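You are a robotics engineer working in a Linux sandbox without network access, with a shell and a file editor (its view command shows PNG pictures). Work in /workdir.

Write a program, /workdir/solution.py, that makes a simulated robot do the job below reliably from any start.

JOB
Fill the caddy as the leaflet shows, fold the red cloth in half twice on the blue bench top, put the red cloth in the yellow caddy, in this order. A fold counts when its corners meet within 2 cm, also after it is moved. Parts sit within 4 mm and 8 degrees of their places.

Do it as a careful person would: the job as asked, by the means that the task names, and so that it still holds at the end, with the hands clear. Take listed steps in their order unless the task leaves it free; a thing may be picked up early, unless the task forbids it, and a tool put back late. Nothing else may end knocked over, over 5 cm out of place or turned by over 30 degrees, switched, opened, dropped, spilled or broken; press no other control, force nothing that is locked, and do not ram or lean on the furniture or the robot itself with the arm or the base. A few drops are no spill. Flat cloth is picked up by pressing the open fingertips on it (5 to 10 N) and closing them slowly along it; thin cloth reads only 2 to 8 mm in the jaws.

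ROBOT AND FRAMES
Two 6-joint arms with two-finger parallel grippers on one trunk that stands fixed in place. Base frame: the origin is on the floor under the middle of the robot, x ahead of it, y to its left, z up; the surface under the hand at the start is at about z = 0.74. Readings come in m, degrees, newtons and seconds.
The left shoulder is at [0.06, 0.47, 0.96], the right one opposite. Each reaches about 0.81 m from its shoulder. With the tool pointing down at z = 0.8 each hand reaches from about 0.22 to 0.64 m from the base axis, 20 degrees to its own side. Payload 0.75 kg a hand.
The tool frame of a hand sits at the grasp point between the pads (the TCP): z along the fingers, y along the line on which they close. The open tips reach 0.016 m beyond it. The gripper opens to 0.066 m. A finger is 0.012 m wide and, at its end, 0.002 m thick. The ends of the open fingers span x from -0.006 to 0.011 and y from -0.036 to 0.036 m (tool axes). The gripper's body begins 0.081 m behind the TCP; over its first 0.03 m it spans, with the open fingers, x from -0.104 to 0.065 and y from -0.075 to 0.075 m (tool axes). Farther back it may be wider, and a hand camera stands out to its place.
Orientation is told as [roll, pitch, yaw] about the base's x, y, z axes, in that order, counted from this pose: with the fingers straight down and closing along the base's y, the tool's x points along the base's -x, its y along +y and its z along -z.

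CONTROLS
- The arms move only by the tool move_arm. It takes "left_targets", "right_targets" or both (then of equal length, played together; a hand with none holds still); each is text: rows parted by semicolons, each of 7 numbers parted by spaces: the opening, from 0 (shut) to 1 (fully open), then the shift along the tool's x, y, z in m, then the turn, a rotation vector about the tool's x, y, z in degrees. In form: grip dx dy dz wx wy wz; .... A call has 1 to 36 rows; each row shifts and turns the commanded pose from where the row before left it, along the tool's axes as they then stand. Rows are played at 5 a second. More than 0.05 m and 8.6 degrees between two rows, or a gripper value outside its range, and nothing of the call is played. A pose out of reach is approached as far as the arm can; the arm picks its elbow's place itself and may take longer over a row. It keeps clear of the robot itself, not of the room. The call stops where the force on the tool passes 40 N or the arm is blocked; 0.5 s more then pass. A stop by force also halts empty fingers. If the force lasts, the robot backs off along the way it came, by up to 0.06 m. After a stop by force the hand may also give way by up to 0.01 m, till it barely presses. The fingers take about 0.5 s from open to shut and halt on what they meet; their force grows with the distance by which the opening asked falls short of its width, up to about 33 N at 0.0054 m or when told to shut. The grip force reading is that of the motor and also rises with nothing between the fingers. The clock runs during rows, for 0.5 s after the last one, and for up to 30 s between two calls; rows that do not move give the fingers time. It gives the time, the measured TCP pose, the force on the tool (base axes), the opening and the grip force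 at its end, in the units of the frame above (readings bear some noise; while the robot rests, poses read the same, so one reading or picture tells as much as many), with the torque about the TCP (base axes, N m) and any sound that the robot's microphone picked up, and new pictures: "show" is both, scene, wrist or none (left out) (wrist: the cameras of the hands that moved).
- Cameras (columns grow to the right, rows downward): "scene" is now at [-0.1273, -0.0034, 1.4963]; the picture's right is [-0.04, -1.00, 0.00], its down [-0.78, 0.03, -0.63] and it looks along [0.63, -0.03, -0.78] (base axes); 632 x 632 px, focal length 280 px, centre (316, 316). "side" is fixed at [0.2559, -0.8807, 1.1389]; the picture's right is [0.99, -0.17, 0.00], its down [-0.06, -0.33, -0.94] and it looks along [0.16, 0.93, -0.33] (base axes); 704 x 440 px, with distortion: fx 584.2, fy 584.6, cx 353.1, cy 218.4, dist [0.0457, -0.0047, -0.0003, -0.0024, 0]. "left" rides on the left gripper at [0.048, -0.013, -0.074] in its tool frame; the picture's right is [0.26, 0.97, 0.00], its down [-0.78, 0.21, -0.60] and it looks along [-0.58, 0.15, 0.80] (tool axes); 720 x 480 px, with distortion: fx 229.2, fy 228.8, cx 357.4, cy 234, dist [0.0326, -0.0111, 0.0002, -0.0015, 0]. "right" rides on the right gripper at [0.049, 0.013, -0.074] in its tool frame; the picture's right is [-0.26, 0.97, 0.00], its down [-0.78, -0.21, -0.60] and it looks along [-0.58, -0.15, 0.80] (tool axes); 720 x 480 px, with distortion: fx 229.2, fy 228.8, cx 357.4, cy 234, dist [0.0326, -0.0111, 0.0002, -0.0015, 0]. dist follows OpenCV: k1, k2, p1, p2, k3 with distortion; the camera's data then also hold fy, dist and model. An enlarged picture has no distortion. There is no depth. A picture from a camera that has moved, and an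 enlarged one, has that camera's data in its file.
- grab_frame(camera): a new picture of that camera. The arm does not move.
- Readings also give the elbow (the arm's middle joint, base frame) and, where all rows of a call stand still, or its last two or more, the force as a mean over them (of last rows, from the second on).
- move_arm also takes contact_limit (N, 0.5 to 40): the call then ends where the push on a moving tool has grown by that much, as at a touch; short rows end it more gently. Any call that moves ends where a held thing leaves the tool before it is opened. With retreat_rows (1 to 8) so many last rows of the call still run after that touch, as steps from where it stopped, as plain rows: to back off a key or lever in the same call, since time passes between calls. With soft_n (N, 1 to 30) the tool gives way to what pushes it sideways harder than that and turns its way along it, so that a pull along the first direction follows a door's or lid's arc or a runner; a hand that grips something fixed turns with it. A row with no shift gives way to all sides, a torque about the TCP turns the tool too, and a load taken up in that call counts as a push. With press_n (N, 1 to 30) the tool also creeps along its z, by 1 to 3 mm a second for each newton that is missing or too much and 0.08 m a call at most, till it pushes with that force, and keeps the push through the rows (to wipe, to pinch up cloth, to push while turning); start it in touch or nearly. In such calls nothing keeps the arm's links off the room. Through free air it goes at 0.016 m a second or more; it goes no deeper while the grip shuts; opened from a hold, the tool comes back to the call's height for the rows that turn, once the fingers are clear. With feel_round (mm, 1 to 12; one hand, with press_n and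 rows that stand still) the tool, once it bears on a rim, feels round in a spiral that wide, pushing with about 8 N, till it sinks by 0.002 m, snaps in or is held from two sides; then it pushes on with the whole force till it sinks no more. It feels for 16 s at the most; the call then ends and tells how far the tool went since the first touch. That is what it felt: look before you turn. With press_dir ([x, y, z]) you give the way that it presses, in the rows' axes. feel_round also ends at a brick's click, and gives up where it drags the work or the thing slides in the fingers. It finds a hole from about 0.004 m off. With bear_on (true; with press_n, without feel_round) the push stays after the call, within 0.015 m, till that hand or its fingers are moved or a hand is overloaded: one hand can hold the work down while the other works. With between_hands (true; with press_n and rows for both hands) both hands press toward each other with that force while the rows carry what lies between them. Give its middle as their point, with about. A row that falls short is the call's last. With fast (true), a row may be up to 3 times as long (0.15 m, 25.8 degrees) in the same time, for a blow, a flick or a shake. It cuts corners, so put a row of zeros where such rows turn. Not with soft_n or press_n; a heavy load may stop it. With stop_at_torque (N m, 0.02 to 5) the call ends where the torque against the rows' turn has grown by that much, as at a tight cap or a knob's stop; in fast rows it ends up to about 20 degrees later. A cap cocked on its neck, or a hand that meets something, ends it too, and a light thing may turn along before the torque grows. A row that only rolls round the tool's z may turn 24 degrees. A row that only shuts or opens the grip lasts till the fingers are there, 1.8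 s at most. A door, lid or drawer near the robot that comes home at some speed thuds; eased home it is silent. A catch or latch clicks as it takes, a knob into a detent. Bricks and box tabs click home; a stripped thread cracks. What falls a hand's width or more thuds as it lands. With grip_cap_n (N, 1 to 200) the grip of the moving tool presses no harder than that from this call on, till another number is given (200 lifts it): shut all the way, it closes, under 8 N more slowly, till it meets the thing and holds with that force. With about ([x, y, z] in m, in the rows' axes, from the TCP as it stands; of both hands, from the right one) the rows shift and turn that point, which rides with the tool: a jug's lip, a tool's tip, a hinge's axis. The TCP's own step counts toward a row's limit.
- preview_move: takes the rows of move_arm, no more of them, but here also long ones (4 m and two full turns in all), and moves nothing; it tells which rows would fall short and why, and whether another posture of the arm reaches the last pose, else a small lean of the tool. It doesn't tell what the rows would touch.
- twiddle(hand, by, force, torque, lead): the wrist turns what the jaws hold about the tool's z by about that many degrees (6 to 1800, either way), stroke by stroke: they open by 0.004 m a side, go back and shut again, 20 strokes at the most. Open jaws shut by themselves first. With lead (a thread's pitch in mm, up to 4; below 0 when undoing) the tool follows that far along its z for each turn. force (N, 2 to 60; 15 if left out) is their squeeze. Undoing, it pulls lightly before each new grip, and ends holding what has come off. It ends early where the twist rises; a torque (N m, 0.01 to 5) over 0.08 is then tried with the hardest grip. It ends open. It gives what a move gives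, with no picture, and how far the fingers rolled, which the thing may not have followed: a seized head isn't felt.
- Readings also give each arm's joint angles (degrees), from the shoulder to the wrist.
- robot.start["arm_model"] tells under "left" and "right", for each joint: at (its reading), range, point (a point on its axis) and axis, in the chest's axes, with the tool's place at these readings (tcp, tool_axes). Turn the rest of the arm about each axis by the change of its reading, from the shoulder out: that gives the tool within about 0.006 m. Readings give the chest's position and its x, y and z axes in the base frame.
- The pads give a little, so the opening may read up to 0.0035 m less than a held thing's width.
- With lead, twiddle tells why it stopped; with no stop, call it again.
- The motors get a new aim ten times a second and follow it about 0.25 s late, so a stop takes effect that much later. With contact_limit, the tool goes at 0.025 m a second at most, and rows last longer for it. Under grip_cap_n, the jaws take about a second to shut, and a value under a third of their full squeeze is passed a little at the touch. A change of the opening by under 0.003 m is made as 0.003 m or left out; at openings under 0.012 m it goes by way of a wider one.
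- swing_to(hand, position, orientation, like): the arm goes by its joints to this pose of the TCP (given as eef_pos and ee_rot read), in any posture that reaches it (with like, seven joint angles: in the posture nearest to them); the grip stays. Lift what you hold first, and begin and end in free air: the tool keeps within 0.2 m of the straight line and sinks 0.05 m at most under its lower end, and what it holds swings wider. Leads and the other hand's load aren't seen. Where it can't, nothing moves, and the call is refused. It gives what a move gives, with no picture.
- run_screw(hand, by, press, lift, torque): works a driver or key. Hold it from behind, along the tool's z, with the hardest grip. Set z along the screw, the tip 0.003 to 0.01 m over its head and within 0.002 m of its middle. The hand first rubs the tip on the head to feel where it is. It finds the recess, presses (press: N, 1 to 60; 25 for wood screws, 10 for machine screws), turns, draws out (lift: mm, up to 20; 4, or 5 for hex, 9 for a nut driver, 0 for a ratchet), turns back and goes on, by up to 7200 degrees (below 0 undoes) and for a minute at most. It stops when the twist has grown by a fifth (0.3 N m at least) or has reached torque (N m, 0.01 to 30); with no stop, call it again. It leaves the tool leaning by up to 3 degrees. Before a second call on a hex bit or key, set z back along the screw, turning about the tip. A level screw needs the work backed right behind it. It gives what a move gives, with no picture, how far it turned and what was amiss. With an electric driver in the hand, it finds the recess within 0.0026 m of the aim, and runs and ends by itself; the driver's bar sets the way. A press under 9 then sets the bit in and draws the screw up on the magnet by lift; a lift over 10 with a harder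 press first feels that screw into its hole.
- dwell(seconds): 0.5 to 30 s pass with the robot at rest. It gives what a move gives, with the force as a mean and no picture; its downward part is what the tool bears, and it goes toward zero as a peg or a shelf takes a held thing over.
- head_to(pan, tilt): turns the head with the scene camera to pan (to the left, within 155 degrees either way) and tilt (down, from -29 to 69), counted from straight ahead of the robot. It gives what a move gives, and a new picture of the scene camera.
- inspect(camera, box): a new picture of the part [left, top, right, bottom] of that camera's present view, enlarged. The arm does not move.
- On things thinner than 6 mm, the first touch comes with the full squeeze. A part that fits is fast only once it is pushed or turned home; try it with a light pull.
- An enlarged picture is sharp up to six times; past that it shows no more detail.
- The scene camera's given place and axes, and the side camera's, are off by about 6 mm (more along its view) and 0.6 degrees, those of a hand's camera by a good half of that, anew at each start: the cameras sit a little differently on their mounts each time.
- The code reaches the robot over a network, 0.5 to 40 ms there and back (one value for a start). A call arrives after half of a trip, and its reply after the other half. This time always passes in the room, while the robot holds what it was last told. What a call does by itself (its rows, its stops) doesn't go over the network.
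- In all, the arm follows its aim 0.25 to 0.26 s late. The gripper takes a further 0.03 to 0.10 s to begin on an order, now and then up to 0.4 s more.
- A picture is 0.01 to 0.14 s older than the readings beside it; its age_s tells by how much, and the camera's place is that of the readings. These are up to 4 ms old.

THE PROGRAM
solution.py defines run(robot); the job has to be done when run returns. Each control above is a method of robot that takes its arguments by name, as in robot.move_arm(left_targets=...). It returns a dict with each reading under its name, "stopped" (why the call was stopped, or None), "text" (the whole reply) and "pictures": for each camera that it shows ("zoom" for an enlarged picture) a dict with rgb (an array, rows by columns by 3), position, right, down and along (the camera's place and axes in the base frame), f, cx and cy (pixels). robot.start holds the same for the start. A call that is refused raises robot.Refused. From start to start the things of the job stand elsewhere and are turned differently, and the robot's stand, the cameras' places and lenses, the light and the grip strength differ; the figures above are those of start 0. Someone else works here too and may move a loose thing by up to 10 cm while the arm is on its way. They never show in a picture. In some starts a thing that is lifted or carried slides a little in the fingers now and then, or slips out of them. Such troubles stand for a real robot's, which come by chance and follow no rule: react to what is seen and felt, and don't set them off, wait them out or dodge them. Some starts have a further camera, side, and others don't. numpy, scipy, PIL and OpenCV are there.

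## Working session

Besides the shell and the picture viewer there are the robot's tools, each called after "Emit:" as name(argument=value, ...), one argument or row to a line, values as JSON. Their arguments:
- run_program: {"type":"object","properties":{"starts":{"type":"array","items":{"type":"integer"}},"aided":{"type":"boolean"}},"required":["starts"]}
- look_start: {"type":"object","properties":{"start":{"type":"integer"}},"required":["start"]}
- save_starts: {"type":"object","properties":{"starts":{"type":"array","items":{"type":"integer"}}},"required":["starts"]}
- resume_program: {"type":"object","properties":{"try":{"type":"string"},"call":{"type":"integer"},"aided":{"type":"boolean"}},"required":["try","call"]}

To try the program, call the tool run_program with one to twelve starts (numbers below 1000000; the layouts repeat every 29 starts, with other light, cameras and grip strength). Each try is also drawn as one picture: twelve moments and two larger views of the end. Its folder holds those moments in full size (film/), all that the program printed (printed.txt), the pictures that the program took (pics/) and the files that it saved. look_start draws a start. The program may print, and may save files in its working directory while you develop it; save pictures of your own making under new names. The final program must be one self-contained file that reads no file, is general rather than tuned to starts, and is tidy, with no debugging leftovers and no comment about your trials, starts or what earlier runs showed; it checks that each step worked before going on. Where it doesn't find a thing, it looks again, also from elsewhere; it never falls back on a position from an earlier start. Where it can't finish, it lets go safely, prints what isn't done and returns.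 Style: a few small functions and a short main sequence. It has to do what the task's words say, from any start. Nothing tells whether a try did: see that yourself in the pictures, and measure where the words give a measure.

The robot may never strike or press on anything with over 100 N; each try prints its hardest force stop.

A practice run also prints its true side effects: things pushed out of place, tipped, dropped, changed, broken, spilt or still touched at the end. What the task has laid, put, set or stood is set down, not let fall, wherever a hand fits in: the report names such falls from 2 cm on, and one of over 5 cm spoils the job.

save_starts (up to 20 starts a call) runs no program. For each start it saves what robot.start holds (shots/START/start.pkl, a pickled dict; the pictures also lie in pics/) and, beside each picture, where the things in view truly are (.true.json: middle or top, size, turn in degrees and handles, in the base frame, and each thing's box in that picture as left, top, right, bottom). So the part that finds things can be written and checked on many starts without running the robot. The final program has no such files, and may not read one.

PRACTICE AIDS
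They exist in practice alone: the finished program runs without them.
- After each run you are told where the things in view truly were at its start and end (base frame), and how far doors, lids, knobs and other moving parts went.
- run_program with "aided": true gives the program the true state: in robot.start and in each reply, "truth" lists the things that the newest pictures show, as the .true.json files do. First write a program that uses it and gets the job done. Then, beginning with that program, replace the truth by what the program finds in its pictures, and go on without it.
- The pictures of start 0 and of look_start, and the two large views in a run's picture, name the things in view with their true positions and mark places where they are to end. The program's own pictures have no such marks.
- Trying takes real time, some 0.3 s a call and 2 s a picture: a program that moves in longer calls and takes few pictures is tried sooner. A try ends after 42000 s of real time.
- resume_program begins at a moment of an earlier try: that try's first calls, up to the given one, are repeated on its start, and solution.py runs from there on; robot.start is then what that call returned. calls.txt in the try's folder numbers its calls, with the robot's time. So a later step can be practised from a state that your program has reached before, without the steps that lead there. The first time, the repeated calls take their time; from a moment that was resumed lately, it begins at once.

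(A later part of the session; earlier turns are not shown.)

```bash
cd /workdir; cat src/c_arm.py
```

```text
# ---------------------------------------------------------------- the arms

JOINTS = [0, 1, 3, 4, 5, 6]
STRETCH = 0.588                     # the wrist's greatest working distance from the shoulder
STIFFNESS = np.array([43, 150, 130, 10, 37, 10])   # of the joints, N m per radian
TIP = frame(origin=(0.0025, 0, 0.016))              # between the fingertips
WRIST = 0.2                         # from the wrist to the TCP


class Arm:
    """One arm. It learns how the true hand differs from the readings and makes up for friction."""

    def __init__(self, cell, side):
        self.cell, self.side = cell, side
        model, chest = cell.reply["arm_model"][side], np.array(cell.reply["chest position"])
        self.pivots = np.array(model["point"])[JOINTS] + chest
        self.axes = unit(np.array(model["axis"])[JOINTS])
        self.zero = rad(model["at"])[JOINTS]
        self.limits = rad(model["range"])[JOINTS]
        self.rest = frame(Rotation.from_matrix(np.transpose(model["tool_axes"])).as_matrix(), model["tcp"] + chest)
        self.shoulder = self.pivots[1]
        self.aim = self.read()
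        self.mount = inv(self.aim) @ View(cell.reply["pictures"][side]).told
        # Errors: six joint offsets, the camera's mount, and the arm's place in the scene camera's frame.
        self.errors = np.zeros(16)
        self.doubt = np.diag(np.square([0.01, 0.012, 0.02, 0.04, 0.03, 0.04, 0.003, 0.003, 0.004,
                                        0.006, 0.006, 0.006, 0.008, 0.008, 0.002, 0.01]))
        self.leaning = np.zeros(6)  # the way each joint moved last
        self.stopped = False
        self.grip = 1.0
        self.held = None            # the pose of a held part in the tool's frame

    def reading(self, name):
        return self.cell.reply[f"{self.side}_{name}"]

    def read(self):
        axes = Rotation.from_euler("xyz", self.reading("ee_rot"), degrees=True).as_matrix()
        return frame(axes @ DOWN, self.reading("eef_pos"))

    def chain(self, angles):
        """The tool's pose at these joint angles, and its Jacobian."""
        pose, pivots, axes = np.eye(4), [], []
        for pivot, axis, spin in zip(self.pivots, self.axes, turn(self.axes * (angles - self.zero)[:, None])):
            pivots.append(apply(pose, pivot))
            axes.append(pose[:3, :3] @ axis)
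            pose = pose @ frame(spin, pivot - spin @ pivot)
        pose = pose @ self.rest
        return pose, np.c_[np.cross(axes, pose[:3, 3] - pivots), axes].T

    def solve(self, goal, angles):
        """Joint angles near the given ones that reach the goal."""
        for _ in range(40):
            pose, jacobian = self.chain(angles)
            miss = gap(pose, goal)
            if norm(miss) < 2e-5:
                return angles
            step = np.linalg.solve(jacobian.T @ jacobian + 1e-6 * np.eye(6), jacobian.T @ miss)
            angles = angles + step * min(1, 0.3 / norm(step))
        raise Trouble(f"the {self.side} hand can't reach {goal[:3, 3].round(2)}")

    def angles(self):
        return self.solve(self.read(), rad(self.reading("joint angles"))[JOINTS])

    def stand(self, errors):
        return frame(turn(UP * errors[15]), errors[12:15] + self.shoulder) @ frame(origin=-self.shoulder)

    def hand(self, angles=None, errors=None):
        """The true pose of the tool."""
        errors = self.errors if errors is None else errors
        return self.stand(errors) @ self.chain((self.angles() if angles is None else angles) + errors[:6])[0]

    def eye(self, angles=None, errors=None):
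        """The true pose of the hand's camera."""
        return self.hand(angles, errors) @ self.mount @ nudge((self.errors if errors is None else errors)[6:12])

    def motors(self, goal, near):
        """The joint readings at which the tool truly is at the goal."""
        return self.solve(inv(self.stand(self.errors)) @ goal, near + self.errors[:6]) - self.errors[:6]

    def learn(self, mismatch, noise):
        """Update the errors so that a measurement's mismatch shrinks (a Kalman step)."""
        miss, slope = slopes(mismatch, self.errors)
        gain = self.doubt @ slope.T @ inv(slope @ self.doubt @ slope.T + noise)
        self.errors = self.errors - gain @ miss
        self.doubt = self.doubt - gain @ slope @ self.doubt + np.diag([1e-6] * 6 + [0] * 10)

    def learn_eye(self, eye, information):
        angles = self.angles()
        self.learn(lambda errors: twist(inv(eye) @ self.eye(angles, errors)),
                   inv(information + np.eye(6)) + np.diag(np.repeat([0.0008, 0.0025], 3) ** 2))

    def lag(self, angles, leaning):
        """How far the joints rest from their aims, by weight and by friction."""
        lever = norm(self.chain(angles)[0][:2, 3] - self.shoulder[:2]) - 0.05 * abs(np.sin(angles[[1, 2, 4]].sum()))
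        sag = np.array([0, 2.8 * lever, 0.35, 0, 0, 0])
        return rad(sag - leaning * np.array([0.13, 0.15 + 1.8 * lever, 0.55, 0.2, 0.3, 0.25]))

    def bearing(self, point):
        return heading(point - self.shoulder)

    def stretch(self, pose):
        return norm(pose[:3, 3] - WRIST * pose[:3, 2] - self.shoulder)

    def reaches(self, pose):
        return self.stretch(pose) <= STRETCH

    def least_tilt(self, point):
        """The least lean from straight down with which the tool reaches a point (inf: it can't)."""
        return next((tilt for tilt in rad(np.arange(0, 71, 2))
                     if self.reaches(tool_pose(point, self.bearing(point), tilt))), np.inf)

    def raised(self, pose, height):
        """A pose lifted by some height, and drawn toward the shoulder as far as the arm needs."""
        pose = shifted(pose, UP * height)
        while not self.reaches(pose):
            pose = shifted(pose, -0.005 * along(self.bearing(pose[:3, 3])))
        return pose

    def aims(self, path):
        """The poses to command so that the tool truly follows a path."""
        angles = self.angles()
        bias = 0 if self.stopped else angles - self.solve(self.aim, angles) - self.lag(angles, self.leaning)
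        aims = []
        for pose in path:
            ahead = self.motors(pose, angles)
            self.leaning = np.where(np.abs(ahead - angles) > rad(0.04), np.sign(ahead - angles), self.leaning)
            angles = ahead
            aims.append(self.chain(angles - self.lag(angles, self.leaning) - bias)[0])
        return aims

    def move(self, *goals, **options):
        return self.cell.move({self: goals}, **options)

    def settle(self, goal, within=0.002, tries=4):
        for _ in range(tries):
            if norm(gap(self.hand(), goal) * np.repeat([1, 0.1], 3)) < within:
                break
            self.move(goal)

    def jaws(self, *openings, **options):
        """Work the fingers, one row for each opening, while the tool stays."""
        return self.cell.play({self: [(self.aim, opening) for opening in openings]}, **options)

    def loaded(self, aim, force):
        """The aim with which the soft joints push by a further force."""
        angles = self.solve(aim, self.angles())
        return self.chain(angles + force @ self.chain(angles)[1][:3] / STIFFNESS)[0]

    def press(self, pose, newtons):
        """Bear down on a surface with the fingertips of a pose, learning its height. Gives the aim without the push."""
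        for attempt in range(5):
            self.settle(shifted(pose, UP * 0.012), 0.003)
            self.move(pose, step=0.004)
            light = self.aim
            self.cell.play({self: [(self.loaded(light, -UP * newtons * share), self.grip) for share in (0.4, 0.7, 1, 1)]})
            angles, before = self.angles(), self.hand()
            self.learn(lambda errors: ((self.hand(angles, errors) - pose) @ TIP)[2:3, 3], [[0.001 ** 2]])
            if abs(before[2, 3] - pose[2, 3]) < 0.0025:
                return light
            self.cell.play({self: [(light, self.grip)]})
        raise Trouble(f"the {self.side} hand doesn't find the bench")

    def creep(self, point, shift):
        """Shift a point of the tool by a few millimetres, without reversing the shoulder or elbow.
        Gives the shift that is due."""
        angles = self.angles()
        pose, jacobian = self.chain(angles + self.errors[:6])
        lever = jacobian[:3] + np.cross(jacobian[3:].T, pose[:3, :3] @ point).T
        step = np.linalg.solve(jacobian, [0, 0, shift[2], 0, 0, 0])
        onward = np.where(np.isin(range(6), (1, 2)) & (step * self.leaning < 0), 0, step)
        if abs(lever[2] @ onward) > 0.4 * abs(shift[2]):
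            step = onward
        step[[0, 4]] += np.linalg.solve(lever[:2, [0, 4]], (shift - lever @ step)[:2])
        before, self.leaning = self.leaning, np.where(np.abs(step) > rad(0.03), np.sign(step), self.leaning)
        slack = 0.8 * (self.lag(angles, before) - self.lag(angles, self.leaning))
        self.cell.play({self: [(self.chain(self.solve(self.aim, angles) + step + slack)[0], self.grip)]})
        return lever @ step

    def posture(self, goal):
        """The joint readings for a pose, with the elbow up and all joints within their ranges."""
        side = 1 if self.side == "left" else -1
        bearing = self.bearing(goal[:3, 3])
        spin = (bearing - heading(goal[:3, 1]) + 1.5 * np.pi) % (2 * np.pi) - np.pi
        angles = self.motors(goal, np.array([-side * bearing, 0.4, 1.3, 0, 1.2, -side * spin]))
        if np.any(np.abs(angles - self.limits.mean(1)) > np.diff(self.limits)[:, 0] / 2 - rad(4)):
            raise Trouble(f"the {self.side} arm has no posture for {goal[:3, 3].round(2)}")
        return angles

    def swing(self, goal):
        """Go through free air to a pose, by the joints; this also tells the arm's aim anew."""
        angles = self.posture(goal)
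        self.leaning = np.sign(angles - self.angles())
        aim = self.chain(angles - self.lag(angles, self.leaning))[0]
        euler = Rotation.from_matrix(aim[:3, :3] @ DOWN).as_euler("xyz", degrees=True)
        self.cell.call("swing_to", hand=self.side, position=aim[:3, 3].tolist(), orientation=euler.tolist(),
                       like=np.insert(np.degrees(angles), 2, 0).tolist())
        self.aim, self.stopped = aim, False

    def carry(self, goal):
        """Go gently to a pose by the joints, never below the lower end."""
        start, end = self.angles(), self.posture(goal)
        count = int(np.abs(end - start).max() / rad(5)) + 2
        path = [self.hand(angles) for angles in np.linspace(start, end, count)]
        low = min(path[0][2, 3], goal[2, 3])
        self.move(*(shifted(pose, UP * max(0, low - pose[2, 3])) for pose in path[1:]))

    def park(self):
        side = 1 if self.side == "left" else -1
        aside = tool_pose((0.27, 0.62 * side, 1.08), rad(35 * side))
        if norm(gap(self.hand(), aside)[:3]) > 0.05:
            self.swing(aside)

    def look(self, points=None):
        """A picture of the hand's camera, enlarged on the points if any are given."""
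        view = self.cell.picture(self.side, self.eye(), points)
        view.pose = self.eye()
        return view

    def sight(self, points=None):
        """Measure the camera's pose on the caddy and learn from it."""
        view, caddy = self.look(points), self.cell.caddy
        if self.doubt[3:6, 3:6].trace() > 1e-3:
            spins = turn(rad(list(itertools.product(range(-8, 9), range(-8, 9), range(-6, 7, 2)))))
            seen = best_overlap(view, np.array([view.pose @ frame(s) @ inv(view.pose) @ caddy for s in spins]))
            view.pose = caddy @ inv(seen) @ view.pose
        view.pose, information, met = fit_caddy(view, caddy)
        print('calib',self.side,met.sum()) #DEV
        if met.sum() < 80:
            return None
        self.learn_eye(view.pose, information)
        return view


class Cell:
    """The robot and what it knows of the bench."""

    def __init__(self, robot):
        self.robot, self.reply = robot, robot.start
        self.lenses = {name: View(picture) for name, picture in robot.start["pictures"].items()}
        self.left, self.right = self.arms = [Arm(self, side) for side in ("left", "right")]
        self.scene_error = np.eye(4)
        self.caddy = None

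    def call(self, control, **arguments):
        reply = getattr(self.robot, control)(**arguments)
        if "left_eef_pos" in reply:
            self.reply = reply
        return reply

    def picture(self, camera, pose, points):
        if points is None:
            return View(self.call("grab_frame", camera=camera)["pictures"][camera])
        self.lenses[camera].pose = pose
        return View(self.call("inspect", camera=camera, box=self.lenses[camera].box(points))["pictures"]["zoom"])

    def scene(self, points=None):
        """A picture of the scene camera, enlarged on the points if any are given."""
        view = self.picture("scene", self.scene_error @ self.lenses["scene"].told, points)
        view.pose = self.scene_error @ view.told
        return view

    def play(self, rows, **options):
        """Command each arm's list of (pose, opening)."""
        aims, texts = {arm: arm.aim for arm in rows}, {arm: [] for arm in rows}
        for row in zip(*rows.values()):
            steps = [gap(aims[arm], pose) for arm, (pose, _) in zip(rows, row)]
            parts = 1 + int(max(max(norm(step[:3]) / 0.049, norm(step[3:]) / rad(8.4)) for step in steps))
            for arm, (pose, opening) in zip(rows, row):
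                poses = [blend(aims[arm], pose, i / parts) for i in range(parts + 1)]
                for a, b in itertools.pairwise(poses):
                    step = twist(inv(a) @ b) * np.repeat([1, 180 / np.pi], 3)
                    texts[arm].append((" ".join(f"{v:.5f}" for v in [opening, *step]), b, opening))
                aims[arm] = pose
        for first in range(0, len(texts[arm]), 36):
            batch = {arm: text[first:first + 36] for arm, text in texts.items()}
            reply = self.call("move_arm", **options,
                              **{f"{arm.side}_targets": ";".join(r[0] for r in text) for arm, text in batch.items()})
            for arm, text in batch.items():
                _, aim, arm.grip = text[-1]
                arm.stopped = bool(reply["stopped"])
                arm.aim = arm.read() if arm.stopped else aim
            if reply["stopped"]:
                raise Trouble(reply["stopped"])

    def move(self, goals, step=0.035, **options):
        """Take arms together along straight lines through their lists of true poses."""
        paths, starts = {arm: [] for arm in goals}, [arm.hand() for arm in goals]
        for ends in zip(*goals.values()):
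            steps = [gap(a, b) for a, b in zip(starts, ends)]
            parts = 1 + int(max(max(norm(s[:3]) / step, norm(s[3:]) / rad(7)) for s in steps))
            for arm, a, b in zip(goals, starts, ends):
                paths[arm] += [blend(a, b, (i + 1) / parts) for i in range(parts)]
            starts = ends
        return self.play({arm: [(aim, arm.grip) for aim in arm.aims(path)] for arm, path in paths.items()}, **options)


def caddy_corners(caddy, margin=0.0):
    return apply(caddy, list(itertools.product((-0.13 - margin, 0.13 + margin), (-0.124 - margin, 0.124 + margin), (0, RIM))))


def survey(cell):
    """Find the caddy, and level the scene camera on it."""
    for arm in cell.arms:
        arm.park()
    cell.lenses["scene"] = wide = View(cell.call("head_to", pan=0, tilt=50)["pictures"]["scene"])
    seen, met = find_caddy(cell.scene(caddy_corners(find_caddy(wide)[0], 0.04)))
    cell.caddy = levelled(seen)
    cell.scene_error = cell.caddy @ inv(seen) @ cell.scene_error


def calibrate(arm):
    """Look at the caddy from several postures to learn the arm's errors."""
    middle = arm.cell.caddy[:3, 3]
    bearing = arm.bearing(middle)
    distance = norm((middle - arm.shoulder)[:2])
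    for height, back, swerve, spin in ((0.28, 0.1, 0, 0), (0.2, 0.06, 0.12, -50), (0.2, 0.06, -0.12, 50), (0.24, 0.2, 0, 0)):
        point = arm.shoulder + along(bearing + swerve) * min(distance - back, 0.6 - back)
        point[2] = BENCH + height
        tilt = np.clip(np.arctan2(norm((middle - point)[:2]), height) - rad(30), 0, rad(30))
        pose = tool_pose(point, heading(middle - point), tilt) @ frame(turn(UP * rad(spin)))
        arm.swing(pose)
        arm.sight(caddy_corners(arm.cell.caddy, 0.04) if arm.doubt[3:6, 3:6].trace() < 1e-3 else None)
```

```bash
cd /workdir; cat src/x_dev.py src/x_cloth.py
```

```text
import pickle
np.set_printoptions(precision=3,suppress=True,linewidth=170)
TRUTH={}
import builtins
_log=open('log.txt','w')
def print(*a): builtins.print(*a,file=_log,flush=True)
_call=Cell.call
def _note(r):
    for t in r.get('truth') or []: TRUTH[t['name']+('T' if 'top' in t else '')]=t
def _spy(self,control,**a):
    r=_call(self,control,**a); _note(r)
    if r.get('stopped'): print('STOP',r['time_s'],r['stopped'])
    extra=[l for l in r['text'].split('\n') if not l.startswith(('left_','right_','time_s','chest','head pan','truth','left joints','right joints','stopped','stops so')) and l.strip()]
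    if extra and control in ('move_arm','swing_to'): print('TEXT',r.get('time_s'),' | '.join(extra)[:260])
    return r
Cell.call=_spy
U=np.repeat([1e3,57.3],3)
TAB=np.array([[0.455, -0.2, 0.384, 0.258], [0.51, -0.227, 0.398, 0.266], [0.509, -0.284, 0.399, 0.239], [0.534, -0.249, 0.385, 0.236], [0.44, -0.045, 0.404, 0.432], [0.511, -0.257, 0.401, 0.272], [0.56, -0.494, 0.455, 0.02], [0.455, -0.35, 0.384, 0.06], [0.557, -0.21, 0.459, 0.298], [0.496, -0.358, 0.41, 0.104], [0.455, -0.2, 0.41, 0.204], [0.471, -0.299, 0.384, 0.208], [0.474, -0.45, 0.415, 0.072], [0.505, -0.15, 0.447, 0.284], [0.455, -0.3, 0.387, 0.146], [0.487, -0.394, 0.405, 0.165], [0.507, -0.344, 0.383, 0.118], [0.455, -0.2, 0.415, 0.232], [0.51, -0.259, 0.407, 0.264], [0.481, -0.324, 0.418, 0.088], [0.539, -0.256, 0.397, 0.171], [0.447, -0.406, 0.377, 0.079], [0.526, -0.317, 0.388, 0.114], [0.48, -0.354, 0.385, 0.134], [0.483, -0.216, 0.386, 0.219], [0.455, -0.2, 0.403, 0.221], [0.473, -0.22, 0.414, 0.266], [0.488, -0.237, 0.413, 0.227], [0.565, -0.34, 0.419, 0.154]])
def layout():
    return int(np.argmin(norm(TAB-[*TRUTH['yellow caddy']['centre'][:2],*TRUTH['red cloth']['centre'][:2]],axis=1)))
def say(arm,tag='',goal=None):
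    H=arm.hand()
    print(tag,arm.side[0],'t',arm.cell.reply['time_s'],H[:3,3],'' if goal is None else (gap(goal,H)*U).round(1),'F',arm.reading('force'),'gap',arm.reading('finger_gap'),arm.reading('gripper_force'))
def to_scene(cell):
    t=TRUTH['yellow caddy']; return cell.caddy@inv(frame(turn(UP*rad(t['yaw'])),(*t['centre'][:2],BENCH)))
def cloth(cell,tag='',pic=True):
    if not hasattr(cell,'cbox'):
        m=np.array(TRUTH['red cloth']['centre']); cell.cbox=m+np.array([[-.2,.25,0],[.2,-.25,0],[.2,.25,.12],[-.2,-.25,0]])
    if pic: cell.scene(cell.cbox)
    t=TRUTH['red cloth']; c=apply(cell.G,t['own_corners'])
    print(tag,'cloth',(c-[0,0,.74]).__mul__(1000).round().astype(int).tolist(),t['top_z'],t.get('lies_open')); return c

def guarded(f):
    def run(robot):
        try: f(robot)
        except Exception:
            import traceback; print(traceback.format_exc()[-700:])
    return run
N={'purple':'purple capped bottle','blue':'blue capped bottle','green':'green capped bottle','red':'red capped bottle','spirit':'small spirit bottle','thermometer':'thermometer case','marker':'black labelling marker'}
D=[]
def keep(tag,v,arm,part,**more):
    D.append(dict(tag=tag,k=part.name,rgb=cv2.imencode('.png',v.rgb.astype(np.uint8))[1],pose=v.pose,focal=v.focal,centre=v.centre,dist=v.dist,hand=arm.hand(),truth=dict(TRUTH.get(N[part.name],{})),caddy=arm.cell.caddy,**more))
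    pickle.dump(D[-1],open('d.pkl','ab'))
def err(cell,part,pose):
    t=TRUTH.get(N[part.name])
    if not t: return ''
    return ((apply(pose,UP*part.height/2)-apply(cell.G,t['centre']))*1e3).round(1),round((np.degrees(heading(pose[:,0])-heading(cell.G[:,0]))-t['yaw']+90+180)%360-180),t['tilt']
def at_tip(point,yaw,tilt=0): return tool_pose(point,yaw,tilt)@inv(TIP)
def fit_tilt(arm,pts,yaw,lo=0):
    return next(t for t in rad(np.arange(lo,70,2)) if all(arm.stretch(at_tip(p,yaw,t))<.58 for p in pts))
def about_tip(P,rv):
    T=P@TIP; return frame(turn(rv)@T[:3,:3],T[:3,3])@inv(TIP)
def eased(arm,P):
    axis=unit(np.cross(P[:3,2],(P@TIP)[:3,3]-arm.shoulder))
    for a in rad(np.arange(0,70)):
        Q=about_tip(P,axis*a)
        if arm.reaches(Q): return Q
    raise Trouble('out of reach')
def see(cell,tag=''):
    m=np.array(TRUTH['red cloth']['centre'])
    if not hasattr(cell,'cbox'): cell.cbox=m+np.array([[-.2,.25,0],[.2,-.25,0],[.2,.25,.12],[-.2,-.25,0]])
    o=cloth_outline(cell.scene(cell.cbox)); cloth(cell,tag,False); return o
def sight_cloth(arm,o):
    v=arm.look(); before=arm.hand()
    pose,info,met=fit_outline(v,o)
    arm.learn_eye(pose,info); print('sight',arm.side,met.sum(),len(met),(gap(before,arm.hand())*U).round(1))
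def pinch(cell,poses,o,op=1.0,n=6,steps=6):
    for a,P in poses.items():
        a.swing(eased(a,shifted(P,UP*.14))); a.jaws(1)
        if o is not None: sight_cloth(a,o)
        a.jaws(op)
        if len(poses)>1 and a is cell.left and norm((poses[cell.left]-poses[cell.right])[:3,3])<.25: a.park()
    light={}
    for a,P in list(poses.items())[::-1]:
        if norm((a.hand()-P)[:3,3])>.2: a.swing(eased(a,shifted(P,UP*.1)@frame(origin=(0,0,-.04))))
        light[a]=a.press(P,n); say(a,'press',P)
    if len(poses)==1: a.look()
    pushed={a:a.aim for a in poses}
    squeeze(cell,{a:[(pushed[a],x) for x in np.r_[np.linspace(op,0,steps+1)[1:],0,0]] for a in poses})
    for a,P in poses.items(): say(a,'shut',P); a.stopped=False
    squeeze(cell,{a:[(light[a],0)] for a in poses})
def squeeze(cell,rows):
    """play rows on, through stops for a thing that seems to leave the fingers"""
    import re
    for _ in range(8):
        try: return cell.play(rows)
        except Trouble as t:
            if 'left the tool' not in str(t): raise
            n=int(re.search(r'row (\d+)',str(t))[1])
            for a in rows: a.stopped=False
            rows={a:r[min(n-1,len(r)-1):] for a,r in rows.items()}
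def line(H,way):
    a,b=[(P@TIP)[:3,3] for P in H.values()]; u=unit(np.cross(UP,a-b)); u*=np.sign(u@way)
    return frame(turn(UP*heading(u)),(a+b)/2)
def fold(cell,H,way,goal,depth,pull,tag):
    F=line(H,way)
    rel={a:shifted(inv(F)@P,np.array([0,1,0])*np.sign((inv(F)@P@TIP)[1,3])*pull/2) for a,P in H.items()}
    drag=depth+.02; hang=depth-.015
    def at(G,x,z,roll=0): return {a:eased(a,G@nudge([x,0,z,0,roll,0])@rel[a]) for a in H}
    def go(*ps): cell.move({a:[p[a] for p in ps] for a in H},step=.02)
    top=goal@frame(origin=(-drag,0,0))
    go(at(F,0,.02),at(F,0,depth/2),*[at(blend(F,top,s),0,depth+.02) for s in (0,.25,.5,.75,1)])
    cloth(cell,tag+'up'); print([a.reading('finger_gap') for a in H])
    if tag=='2':
        for a in H: a.look()
    path=[at(goal,-drag*(1-s),h,rad(15)*s) for s,h in ((0,hang),(.2,hang-.012),(.4,hang*.72),(.6,hang*.48),(.8,hang*.25),(1,.008))]
    go(*path)
    cell.play({a:[(a.aim,.15),(a.aim,.3),(a.aim,.45)] for a in H})
    go(at(goal,.02,.028,rad(15)),at(goal,.02,.13,rad(15)))
    for a in H: a.park()
    return see(cell,tag+'done')
def fold1(cell,mid,rho,op=.7,inset=.019,pull=.008,off=0,way=1,skew=0):
    L,R=cell.arms; o=see(cell); c=corners_of(o); c[:,2]=BENCH+.001
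    X=unit(c[3]+c[2]-c[0]-c[1]); Y=np.cross(UP,X); hx=heading(X)
    A=(c[1]+c[2])/2; B=(c[0]+c[3])/2; Y=unit(B-A); M=(A+B)/2-X*off; A=edge(o,M,-Y)+Y*inset; B=edge(o,M,Y)-Y*inset; A-=X*skew; B+=X*skew
    H={L:at_tip(B,hx-np.pi/2,fit_tilt(L,[B],hx-np.pi/2,10)),R:at_tip(A,hx+np.pi/2,fit_tilt(R,[A],hx+np.pi/2,10))}
    pinch(cell,H,o,op)
    rho+=np.pi*(way<0); return fold(cell,H,X*way,frame(turn(UP*rho),np.r_[mid,BENCH+.001]+along(rho)*.075),.15,pull,'1')
def edge(o,M,u):
    v=np.cross(UP,u); s=o[(abs((o-M)@v)<.025)&((o-M)@u>0)]; return M+u*np.median((s-M)@u)
def fold2(cell,o,rho,folded,dy,tf,to,inset=.008,op=.7,pull=.004,side=-1,shift=.0):
    L,R=cell.arms
    c=apply(frame(turn(UP*rho)),corners_of(apply(frame(turn(UP*-rho)),o)))
    Y=unit(c[0]-c[1]); X=np.cross(Y,UP); M=(c[0]+c[1])/2+X*.07; M[2]=BENCH+.001
    other=L if folded is R else R
    A=edge(o,M,X)-X*.02; B=edge(o,M,-X)+X*inset; print('grips',A,B,norm(A-B))
    H={folded:at_tip(A,heading(-X)+rad(dy),rad(tf)),other:at_tip(B,heading(X),rad(to))}; print('stretch',[a.stretch(P) for a,P in H.items()])
    H={a:H[a] for a in cell.arms}
    pinch(cell,H,o,op)
    F=line(H,Y*side)
    return fold(cell,H,Y*side,F@frame(origin=(.09+shift,0,0)),.19,pull,'2')
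def begin(robot,arms=(0,1)):
    cell=Cell(robot); _note(robot.start); k=layout(); survey(cell); cell.G=to_scene(cell)
    for i in arms: calibrate(cell.arms[i]); cell.arms[i].park()
    return cell,k

def save(cell): pickle.dump(dict(errors=[(a.errors,a.doubt,a.aim,a.leaning) for a in cell.arms],caddy=cell.caddy,G=cell.G,se=cell.scene_error),open('state.pkl','wb'))
def strip(o,rho=0):
    c=apply(frame(turn(UP*rho)),corners_of(apply(frame(turn(UP*-rho)),o))); Y=unit(c[0]+c[3]-c[1]-c[2]); M=c.mean(0); M[2]=BENCH
    return M,np.cross(Y,UP),Y
def scoop_pose(a,E,out,op,roll,clear=.005):
    half=op*.033; g=E+out*(clear-half*np.cos(roll))+UP*((half+.002)*np.sin(roll))
    yaw=heading(np.cross(out,UP)); yaw+=np.pi*(np.cos(yaw-a.bearing(g))<0)
    return next(P for t in rad(np.arange(0,45,2)) for P in [about_tip(at_tip(g+UP*.008*np.sin(t),yaw,t),np.cross(UP,out)*roll)] if a.reaches(P))

def spread(c): return int(round(1e3*max(norm(a-b) for a in c for b in c)))
def scoop(cell,a,o,out_hint,op=.6,roll=5,clear=.005,n=7,side=0):
    M,X,Y=strip(o); out=max((X,-X,Y,-Y),key=lambda u:u@out_hint)
    E=edge(o,M+np.cross(UP,out)*side,out); P=scoop_pose(a,E,out,op,rad(roll),clear)
    print('scoop',a.side,E,out,'tilt',np.degrees(np.arccos(-P[2,2])).round())
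    pinch(cell,{a:P},o,op,n); return P,out
def held_at(a,P,point,out,roll=0,yaw=0):
    """the scoop pose P with its tip at a point, rolled so that the wrist leads along -out*sign"""
    T=P@TIP; lean=np.arcsin(T[:3,2]@out)
    return eased(a,frame(turn(UP*yaw)@turn(np.cross(UP,out)*(lean+roll))@T[:3,:3],point)@inv(TIP))
def let_off(a,P,way,op=.35):
    a.jaws(op/2,op); a.move(eased(a,shifted(P,way*.025+UP*.015)),eased(a,shifted(P,way*.03+UP*.12)),step=.02); a.park()
def fold2A(cell,a,o,hint,apex=.12,tail=.027,drag=0):
    M,X,Y=strip(o); out=Y*np.sign(Y@hint); far=edge(o,M,-out)
    P,out=scoop(cell,a,o,out); S=(P@TIP)[:3,3]; S[2]=BENCH
    if drag: path=[(0,.02),(0,.1),(0,drag)]
    else: path=[(0,.015),(.025,.06),(.07,apex*.9),(.13,apex),(.19,apex)]
    a.move(*[held_at(a,P,S-out*s+UP*h,out) for s,h in path],step=.02)
    o2=see(cell,'mid'); a.look(); print('gap',a.reading('finger_gap'))
    c=apply(cell.G,TRUTH['red cloth']['own_corners']); low=c[[1,2]] if hint[1]>0 else c[[0,3]]; up=c[[0,3]] if hint[1]>0 else c[[1,2]]
    tip=(a.hand()@TIP)[:3,3]; v=np.cross(UP,out); print('upper corners rel tip',(up-tip)@v*1e3,(up-tip)[:,2]*1e3)
    side=((up-tip)@v).mean(); goal=low.mean(0)-v*side+out*tail; goal[2]=BENCH
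    d=goal-tip; d[2]=0; h0=tip[2]-BENCH
    path=[(.25,h0*.93,4),(.5,h0*.75,8),(.7,h0*.52,12),(.87,h0*.28,15),(1,.012,15)]
    poses=[held_at(a,P,goal-d*(1-s)+UP*h,out,-rad(r)) for s,h,r in path]
    a.move(*poses,step=.02); a.settle(poses[-1],.003,2); say(a,'laid',poses[-1]); a.look(); cloth(cell,'laid')
    let_off(a,poses[-1],-out)
    o=see(cell,'2done'); print('SPREAD2',spread(np.array(TRUTH['red cloth']['own_corners']))); return o
def relay(cell,a,o,hint,depth,flip=False,**k):
    """scoop an edge of the packet, hang it and lay it down again"""
    P,out=scoop(cell,a,o,hint,**k); S=(P@TIP)[:3,3]; S[2]=BENCH
    a.move(*[held_at(a,P,S-out*s*depth+UP*h*depth,out) for s,h in ((0,.1),(.1,.4),(.35,.75),(.7,.98),(.85,1.15))],step=.02)
    cloth(cell,'hang'); a.look(); print('gap',a.reading('finger_gap'))
    way=-out if flip else out; end=S-out*depth if flip else S; hang=depth-.025
    poses=[held_at(a,P,end-way*depth*(1-s)+UP*h,out,rad(15)*s*(way@out)) for s,h in ((0,hang+.03),(0,hang),(.2,hang-.012),(.4,hang*.72),(.6,hang*.48),(.8,hang*.25),(1,.012))]
    a.move(*poses,step=.02); let_off(a,poses[-1],way)
    o=see(cell,'relaid'); print('SPREAD3',spread(np.array(TRUTH['red cloth']['own_corners']))); return o

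def shut(cell,a,light,op,drift=np.zeros(3),steps=6):
    pushed=a.aim; rows=[(shifted(pushed,drift*s),op*(1-s)) for s in np.r_[np.linspace(0,1,steps+1)[1:],1,1]]
    for i in range(3):
        try: cell.play({a:rows}); break
        except Trouble: a.stopped=False; a.aim=a.read(); rows=rows[-3:]
    say(a,'shut'); a.stopped=False; cell.play({a:[(shifted(light,drift),0)]})
def approach(a,P,o,op):
    a.swing(eased(a,shifted(P,UP*.14))); a.jaws(1)
    if o is not None: sight_cloth(a,o)
    a.jaws(op)
def scoop2(cell,a,o,out_hint,op=.6,roll=5,clear=.005,n=7,keep=1,side=0):
    M,X,Y=strip(o); out=max((X,-X,Y,-Y),key=lambda u:u@out_hint)
    E=edge(o,M-X*side,out); P=scoop_pose(a,E,out,op,rad(roll),clear); approach(a,P,o,op)
    light=a.press(P,n); say(a,'press',P); print('torque',a.reading('torque')); a.look(); drift=-out*op*.033*keep
    shut(cell,a,light,op,drift); a.look(); return shifted(P,drift),out
def flip(cell,a,o,hint,yaw=0,bow=0,top=.18,**k):
    P,out=scoop2(cell,a,o,hint,**k); S=(P@TIP)[:3,3]; S[2]=BENCH; v=np.cross(out,UP)
    up=[(0,.02,0),(.02,.06,.4),(.06,.1,.8),(.1,.14,1),(.13,top-.01,1),(.16,top,1)]
    a.move(*[held_at(a,P,S-out*s+UP*h+v*bow*w,out,0,rad(yaw)*w) for s,h,w in up],step=.02); a.look(); cloth(cell,'mid')
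    c=apply(cell.G,TRUTH['red cloth']['own_corners']); low=c[[1,2]]
    tip=(a.hand()@TIP)[:3,3]
    goal=S-out*((S-low.mean(0))@out-.024); d=goal-tip; d[2]=0; h0=tip[2]-BENCH
    poses=[held_at(a,P,goal-d*(1-s)+UP*max(h0*h,.012),out,-rad(r),rad(yaw)*w) for s,h,r,w in [(.25,.9,8,1),(.5,.68,15,.8),(.75,.38,15,.4),(1,0,15,0)]]
    a.move(*poses[:2],step=.02); a.look(); cloth(cell,'down'); a.move(*poses[2:],step=.02); a.look()
    let_off(a,poses[-1],-out)
    o=see(cell,'2done'); print('SPREAD2',spread(np.array(TRUTH['red cloth']['own_corners']))); return o
```

```bash
cd /workdir; cat src/y_cloth.py src/z_cloth.py src/e18.py src/e21.py
```

```text
def tip_pose(point, yaw, tilt=0.0, roll=0.0):
    return frame(turn(along(yaw) * roll) @ tool_pose(point, yaw, tilt)[:3, :3], point) @ inv(TIP)
def tip(arm): return (arm.hand() @ TIP)[:3, 3]
def own(cell): return apply(cell.G, TRUTH['red cloth']['own_corners'])
def rel(cell,tag):
    c=own(cell); print(tag,'rel',((c-c[0])*1e3).round().astype(int).tolist(),'SPREAD',spread(c),'open',TRUTH['red cloth']['lies_open'])
def scoop3(arm, o, E, out, op=1, roll=1.5, n=10, clear=.007, least=0, gain=150, more=3, ff=1.5, over=0):
    """returns the point under the inner fingertip"""
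    cell=arm.cell; half=op*.033; roll=rad(roll); axis=np.cross(UP,out)
    g=E+out*(clear-half); g[2]=BENCH+(half+.002)*np.sin(roll)
    yaw=heading(axis); yaw+=np.pi*(np.cos(yaw-arm.bearing(g))<0); sign=np.sign(axis@along(yaw))
    tilt=next(t for t in rad(np.arange(least,45,2)) if arm.reaches(tip_pose(g,yaw,t,sign*roll)))
    P=tip_pose(g+UP*.008*np.sin(tilt),yaw,tilt,sign*roll)
    arm.swing(eased(arm,shifted(P,UP*.14))); arm.jaws(1)
    if o is not None: sight_cloth(arm,o)
    arm.jaws(op)
    light=arm.press(P,n); say(arm,'press',P); arm.look()
    start,aim,force,log=tip(arm),arm.aim,-out*ff,[]
    def at(A,s): return shifted(about_tip(A,axis*rad(more)*s),-out*(half+over)*s)
    for shares in np.linspace(0,1,10)[1:].reshape(3,3):
        squeeze(cell,{arm:[(arm.loaded(at(aim,s),force),op*(1-s)) for s in shares]})
        miss=(start-out*(half+over)*shares[-1]-tip(arm))*[1,1,0]; force=force+gain*miss
        log.append([round(float(x),1) for x in (miss@out*1e3,miss@axis*1e3,np.degrees(np.arcsin(-arm.hand()[:3,2]@out)),arm.reading('force')[2])])
    squeeze(cell,{arm:[(arm.aim,0)]*2})
    print('drift',arm.side,log,force,arm.reading('finger_gap')); arm.look()
    squeeze(cell,{arm:[(at(light,1),0)]})
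    return start-out*half,yaw,tilt
def end_corners(o):
    M,X,Y=strip(o); c=corners_of(o); c[:,2]=BENCH; return c,X,Y
def slip_off(arm,P,way,op=.5,rise=.5):
    """open the upper finger only, then draw the lower one out from under the cloth"""
    side=P[:3,1]*np.sign(-P[:3,1]@way+1e-9)
    squeeze(arm.cell,{arm:[(shifted(arm.aim,side*s*op*.033),op*s) for s in (.33,.66,1)]}); Q=shifted(P,side*op*.033)
    arm.move(eased(arm,shifted(Q,way*.07+UP*.07*rise)),eased(arm,shifted(Q,way*.08+UP*.14)),step=.02); arm.park()
def fold5(cell,o,inL=.024,inR=.022,top=.2,rollL=-50,rollR=35,endL=-45,tail=0,kL={},kR=dict(op=.6,roll=3,n=6,more=2,ff=1),rise=.5,hl=.012,op=.5):
    L,R=cell.arms; c,X,Y=end_corners(o); hx=heading(X); c0=own(cell)
    A=c[2]-X*inL+Y*.03; A=edge(o,A,-Y); B=c[1]+X*inR+Y*.03; B=edge(o,B,-Y); A[2]=B[2]=BENCH
    a,_,tL=scoop3(L,o,A,-Y,**kL); gL=(a-A)@Y; a[2]=BENCH
    L.move(tip_pose(a+UP*.02,hx,tL),tip_pose(a+UP*.04,hx,tL/2,rad(rollL/2)),tip_pose(a+UP*.045+Y*.015,hx,0,rad(rollL)),step=.02)
    cloth(cell,'liftL'); L.look(); print('gap',L.reading('finger_gap'),'corner-tip',((own(cell)[[1,2]]-tip(L))*1e3).round().tolist())
    b,_,tR=scoop3(R,None,B,-Y,least=10,**kR); gR=(b-B)@Y; b[2]=BENCH; print('g',gL,gR)
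    def both(pa,pb,rl=rollL,rr=rollR): return (eased(L,tip_pose(pa,hx,0,rad(rl))),eased(R,tip_pose(pb,hx,tR,rad(rr))))
    def go(*ps): cell.move({L:[p[0] for p in ps],R:[p[1] for p in ps]},step=.02)
    go(both(a+UP*.045+Y*.015,b+UP*.025,rr=0),both(a+UP*.06,b+UP*.06),both(a+UP*top*.9-Y*.075,b+UP*top*.9-Y*.075))
    o2=see(cell,'top'); L.look(); R.look()
    t=own(cell); low=t[[0,3]].mean(0); print('seen',((corners_of(o2)[3]-low)*1e3).round())
    v=c0[[1,2]].mean(0)-a; ga=low-X*(v@X)+Y*(v@Y-tail); ga[2]=BENCH; gb=ga+(b-a)-2*Y*((b-a)@Y)
    path=[both(ga-Y*d+UP*h,gb-Y*d+UP*h) for d,h in ((.15,.13),(.10,.08),(.055,.05))]
    path.append(both(ga-Y*.005+UP*.04,gb+UP*.025))
    go(*path); say(L,'down',path[-1][0]);say(R,'down',path[-1][1]); cloth(cell,'down'); L.look(); R.look()
    R.jaws(.2,.4); R.move(eased(R,shifted(path[-1][1],Y*.01+UP*.03-X*.02)),eased(R,shifted(path[-1][1],-Y*.03+UP*.12-X*.03)),step=.02); R.park()
    P=tip_pose(ga+UP*hl,hx,0,rad(endL)); L.move(P,step=.01); L.settle(P,.002,3); say(L,'laid',P); L.look(); cloth(cell,'laid')
    slip_off(L,P,Y,op,rise); o=see(cell,'2done'); rel(cell,'2'); return o
def hover(arm,P,o):
    arm.swing(eased(arm,shifted(P,UP*.13))); arm.jaws(1)
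    if o is not None: sight_cloth(arm,o)
def nip(cell,H,op,n=9,drift=np.zeros(3)):
    light={}
    for a,P in H.items():
        a.jaws(op); light[a]=a.press(P,n); say(a,'press',P)
    ops=np.r_[np.linspace(op,.2,int((op-.2)/.11)+1)[1:],0,0]
    squeeze(cell,{a:[(shifted(a.aim,drift*(1-x/op)),x) for x in ops] for a in H})
    squeeze(cell,{a:[(shifted(light[a],drift),0)] for a in H})
    for i in range(6):
        if all(a.reading('gripper_force')>14 for a in H): break
        squeeze(cell,{a:[(a.aim,0)] for a in H})
    for a,P in H.items(): print('NIP',a.side[0],i,a.reading('finger_gap'),a.reading('gripper_force'),(gap(shifted(P,drift),a.hand())*U).round(1))
    if min(a.reading('finger_gap') for a in H)<.0012: raise Trouble('no cloth')
def hang_and_lay(cell,H,way,goal,depth,pull,tag,roll=15,comb=.04,low=.008,extra=.03,opn=.45):
    F=line(H,way)
    rel={a:shifted(inv(F)@P,np.array([0,1,0])*np.sign((inv(F)@P@TIP)[1,3])*pull/2) for a,P in H.items()}
    hang=depth-.023; drag=hang+extra
    def at(G,x,z,roll=0,s=1): return {a:eased(a,G@nudge([x,0,z,0,rad(roll),0])@blend(inv(F)@H[a],rel[a],s)) for a in H}
    def go(*ps): cell.move({a:[p[a] for p in ps] for a in H},step=.02)
    top=goal@frame(origin=(-drag,0,0))
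    go(at(F,0,.02,0,.3),at(F,0,depth/2),at(blend(F,top,.1),0,depth),*[at(blend(F,top,s),0,depth+.02) for s in (.25,.5,.75,1)])
    cloth(cell,tag+'up'); print('gaps',[a.reading('finger_gap') for a in H],'sep',norm(tip(cell.left)-tip(cell.right)).round(3),norm(((H[cell.left]-H[cell.right])@TIP)[:3,3]).round(3))
    for a in H: a.look()
    go(*[at(goal,-drag*(1-s),h,roll*s) for s,h in ((0,hang+.005),(.25,hang-.02),(.45,hang*.68),(.65,hang*.44),(.85,hang*.2),(1,low))])
    for a in H: a.look()
    squeeze(cell,{a:[(a.aim,.25),(a.aim,opn)] for a in H})
    go(at(goal,comb,low+.004,roll),at(goal,comb+.005,.04,roll),at(goal,comb,.13,roll))
    for a in H: a.park()
    o=see(cell,tag+'done'); return o
def first(cell,mid,rho,op=.7,inset=.008,n=9,off=0,**k):
    L,R=cell.arms; o=see(cell); c=corners_of(o); c[:,2]=BENCH+.001
    X=unit(c[3]+c[2]-c[0]-c[1]); hx=heading(X)
    A=(c[1]+c[2])/2; B=(c[0]+c[3])/2; Y=unit(B-A); M=(A+B)/2-X*off; A=edge(o,M,-Y)+Y*inset; B=edge(o,M,Y)-Y*inset
    H={L:at_tip(B,hx-np.pi/2,fit_tilt(L,[B],hx-np.pi/2,6)),R:at_tip(A,hx+np.pi/2,fit_tilt(R,[A],hx+np.pi/2,6))}
    for a in H: hover(a,H[a],o)
    nip(cell,H,op,n)
    o=hang_and_lay(cell,H,X,frame(turn(UP*rho),np.r_[mid,BENCH+.001]+along(rho)*.052),.15,tag='1',**k)
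    c=own(cell); X=along(rho); Y=np.cross(UP,X)
    print('FOLD1 dx',round((c[3]-c[0])@X*1e3),round((c[2]-c[1])@X*1e3),'dy',round((c[3]-c[0])@Y*1e3),round((c[2]-c[1])@Y*1e3),'top',TRUTH['red cloth']['top_z'],TRUTH['red cloth']['lies_open'])
    return o
def second(cell,o,rho,goal,op=.7,inset=.006,opR=.6,out=30,pull=.006,**k):
    L,R=cell.arms; M,X,Y=strip(o,rho)
    c=own(cell); print('mid err',round((M-c.mean(0))@Y*1e3,1),'yaw err',np.degrees(heading(Y)-heading(c[0]+c[3]-c[1]-c[2])).round(1))
    E=edge(o,M,X); half=opR*.033; g=E+X*(.006-half); g[2]=BENCH+.002
    yaw=heading(Y); tilt=next(t for t in rad(np.arange(0,53,1)) if R.reaches(tip_pose(g,yaw,t)) and R.reaches(tip_pose(g-X*half,yaw,t)))
    print('tiltR',np.degrees(tilt),g)
    P=tip_pose(g+UP*.008*np.sin(tilt),yaw,tilt,rad(1)); hover(R,P,o); nip(cell,{R:P},opR,7,-X*half); P=shifted(P,-X*half); R.look()
    PR=eased(R,shifted(about_tip(P,Y*rad(out)),UP*.008)); R.move(PR,step=.02); say(R,'out',PR)
    o2=see(cell,'held'); B=edge(o2,M,-X)+X*inset; print('margin',((edge(o2,M,-X)-edge(o,M,-X))@X*1e3).round(1)); B[2]=BENCH+.001
    P=tip_pose(B,heading(-X),rad(-5)); hover(L,P,o); L.jaws(op); L.move(shifted(P,UP*.012)); L.look(); nip(cell,{L:P},op,9); L.look()
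    o=hang_and_lay(cell,{L:P,R:shifted(PR,-UP*.008)},-Y,goal,.19,pull,'2',**k)
    rel(cell,'2'); return o
@guarded
def run(robot):
    cell,k=begin(robot); L,R=cell.arms; X,Y=np.eye(3)[:2]
    o=fold1(cell,(.40,.16),0,way=-1,off=.0005,skew=.003); save(cell); rel(cell,'1')
    o=fold5(cell,o)
@guarded
def run(robot):
    cell,k=begin(robot); L,R=cell.arms; rho=rad(-22)
    kw={12:dict(inset=.008,pull=.02),16:dict(inset=.008,pull=.02),22:dict(inset=.008,pull=.02),21:dict(inset=.012,pull=.025),23:dict(inset=.019,pull=.02),28:dict(inset=.019,pull=.02)}[k]; print(kw)
    o=first(cell,(.385,.14),rho,**kw); save(cell)
    o=second(cell,o,rho,frame(turn(UP*rad(-100)),(.39,0,BENCH+.001)),roll=5,low=.012)
```

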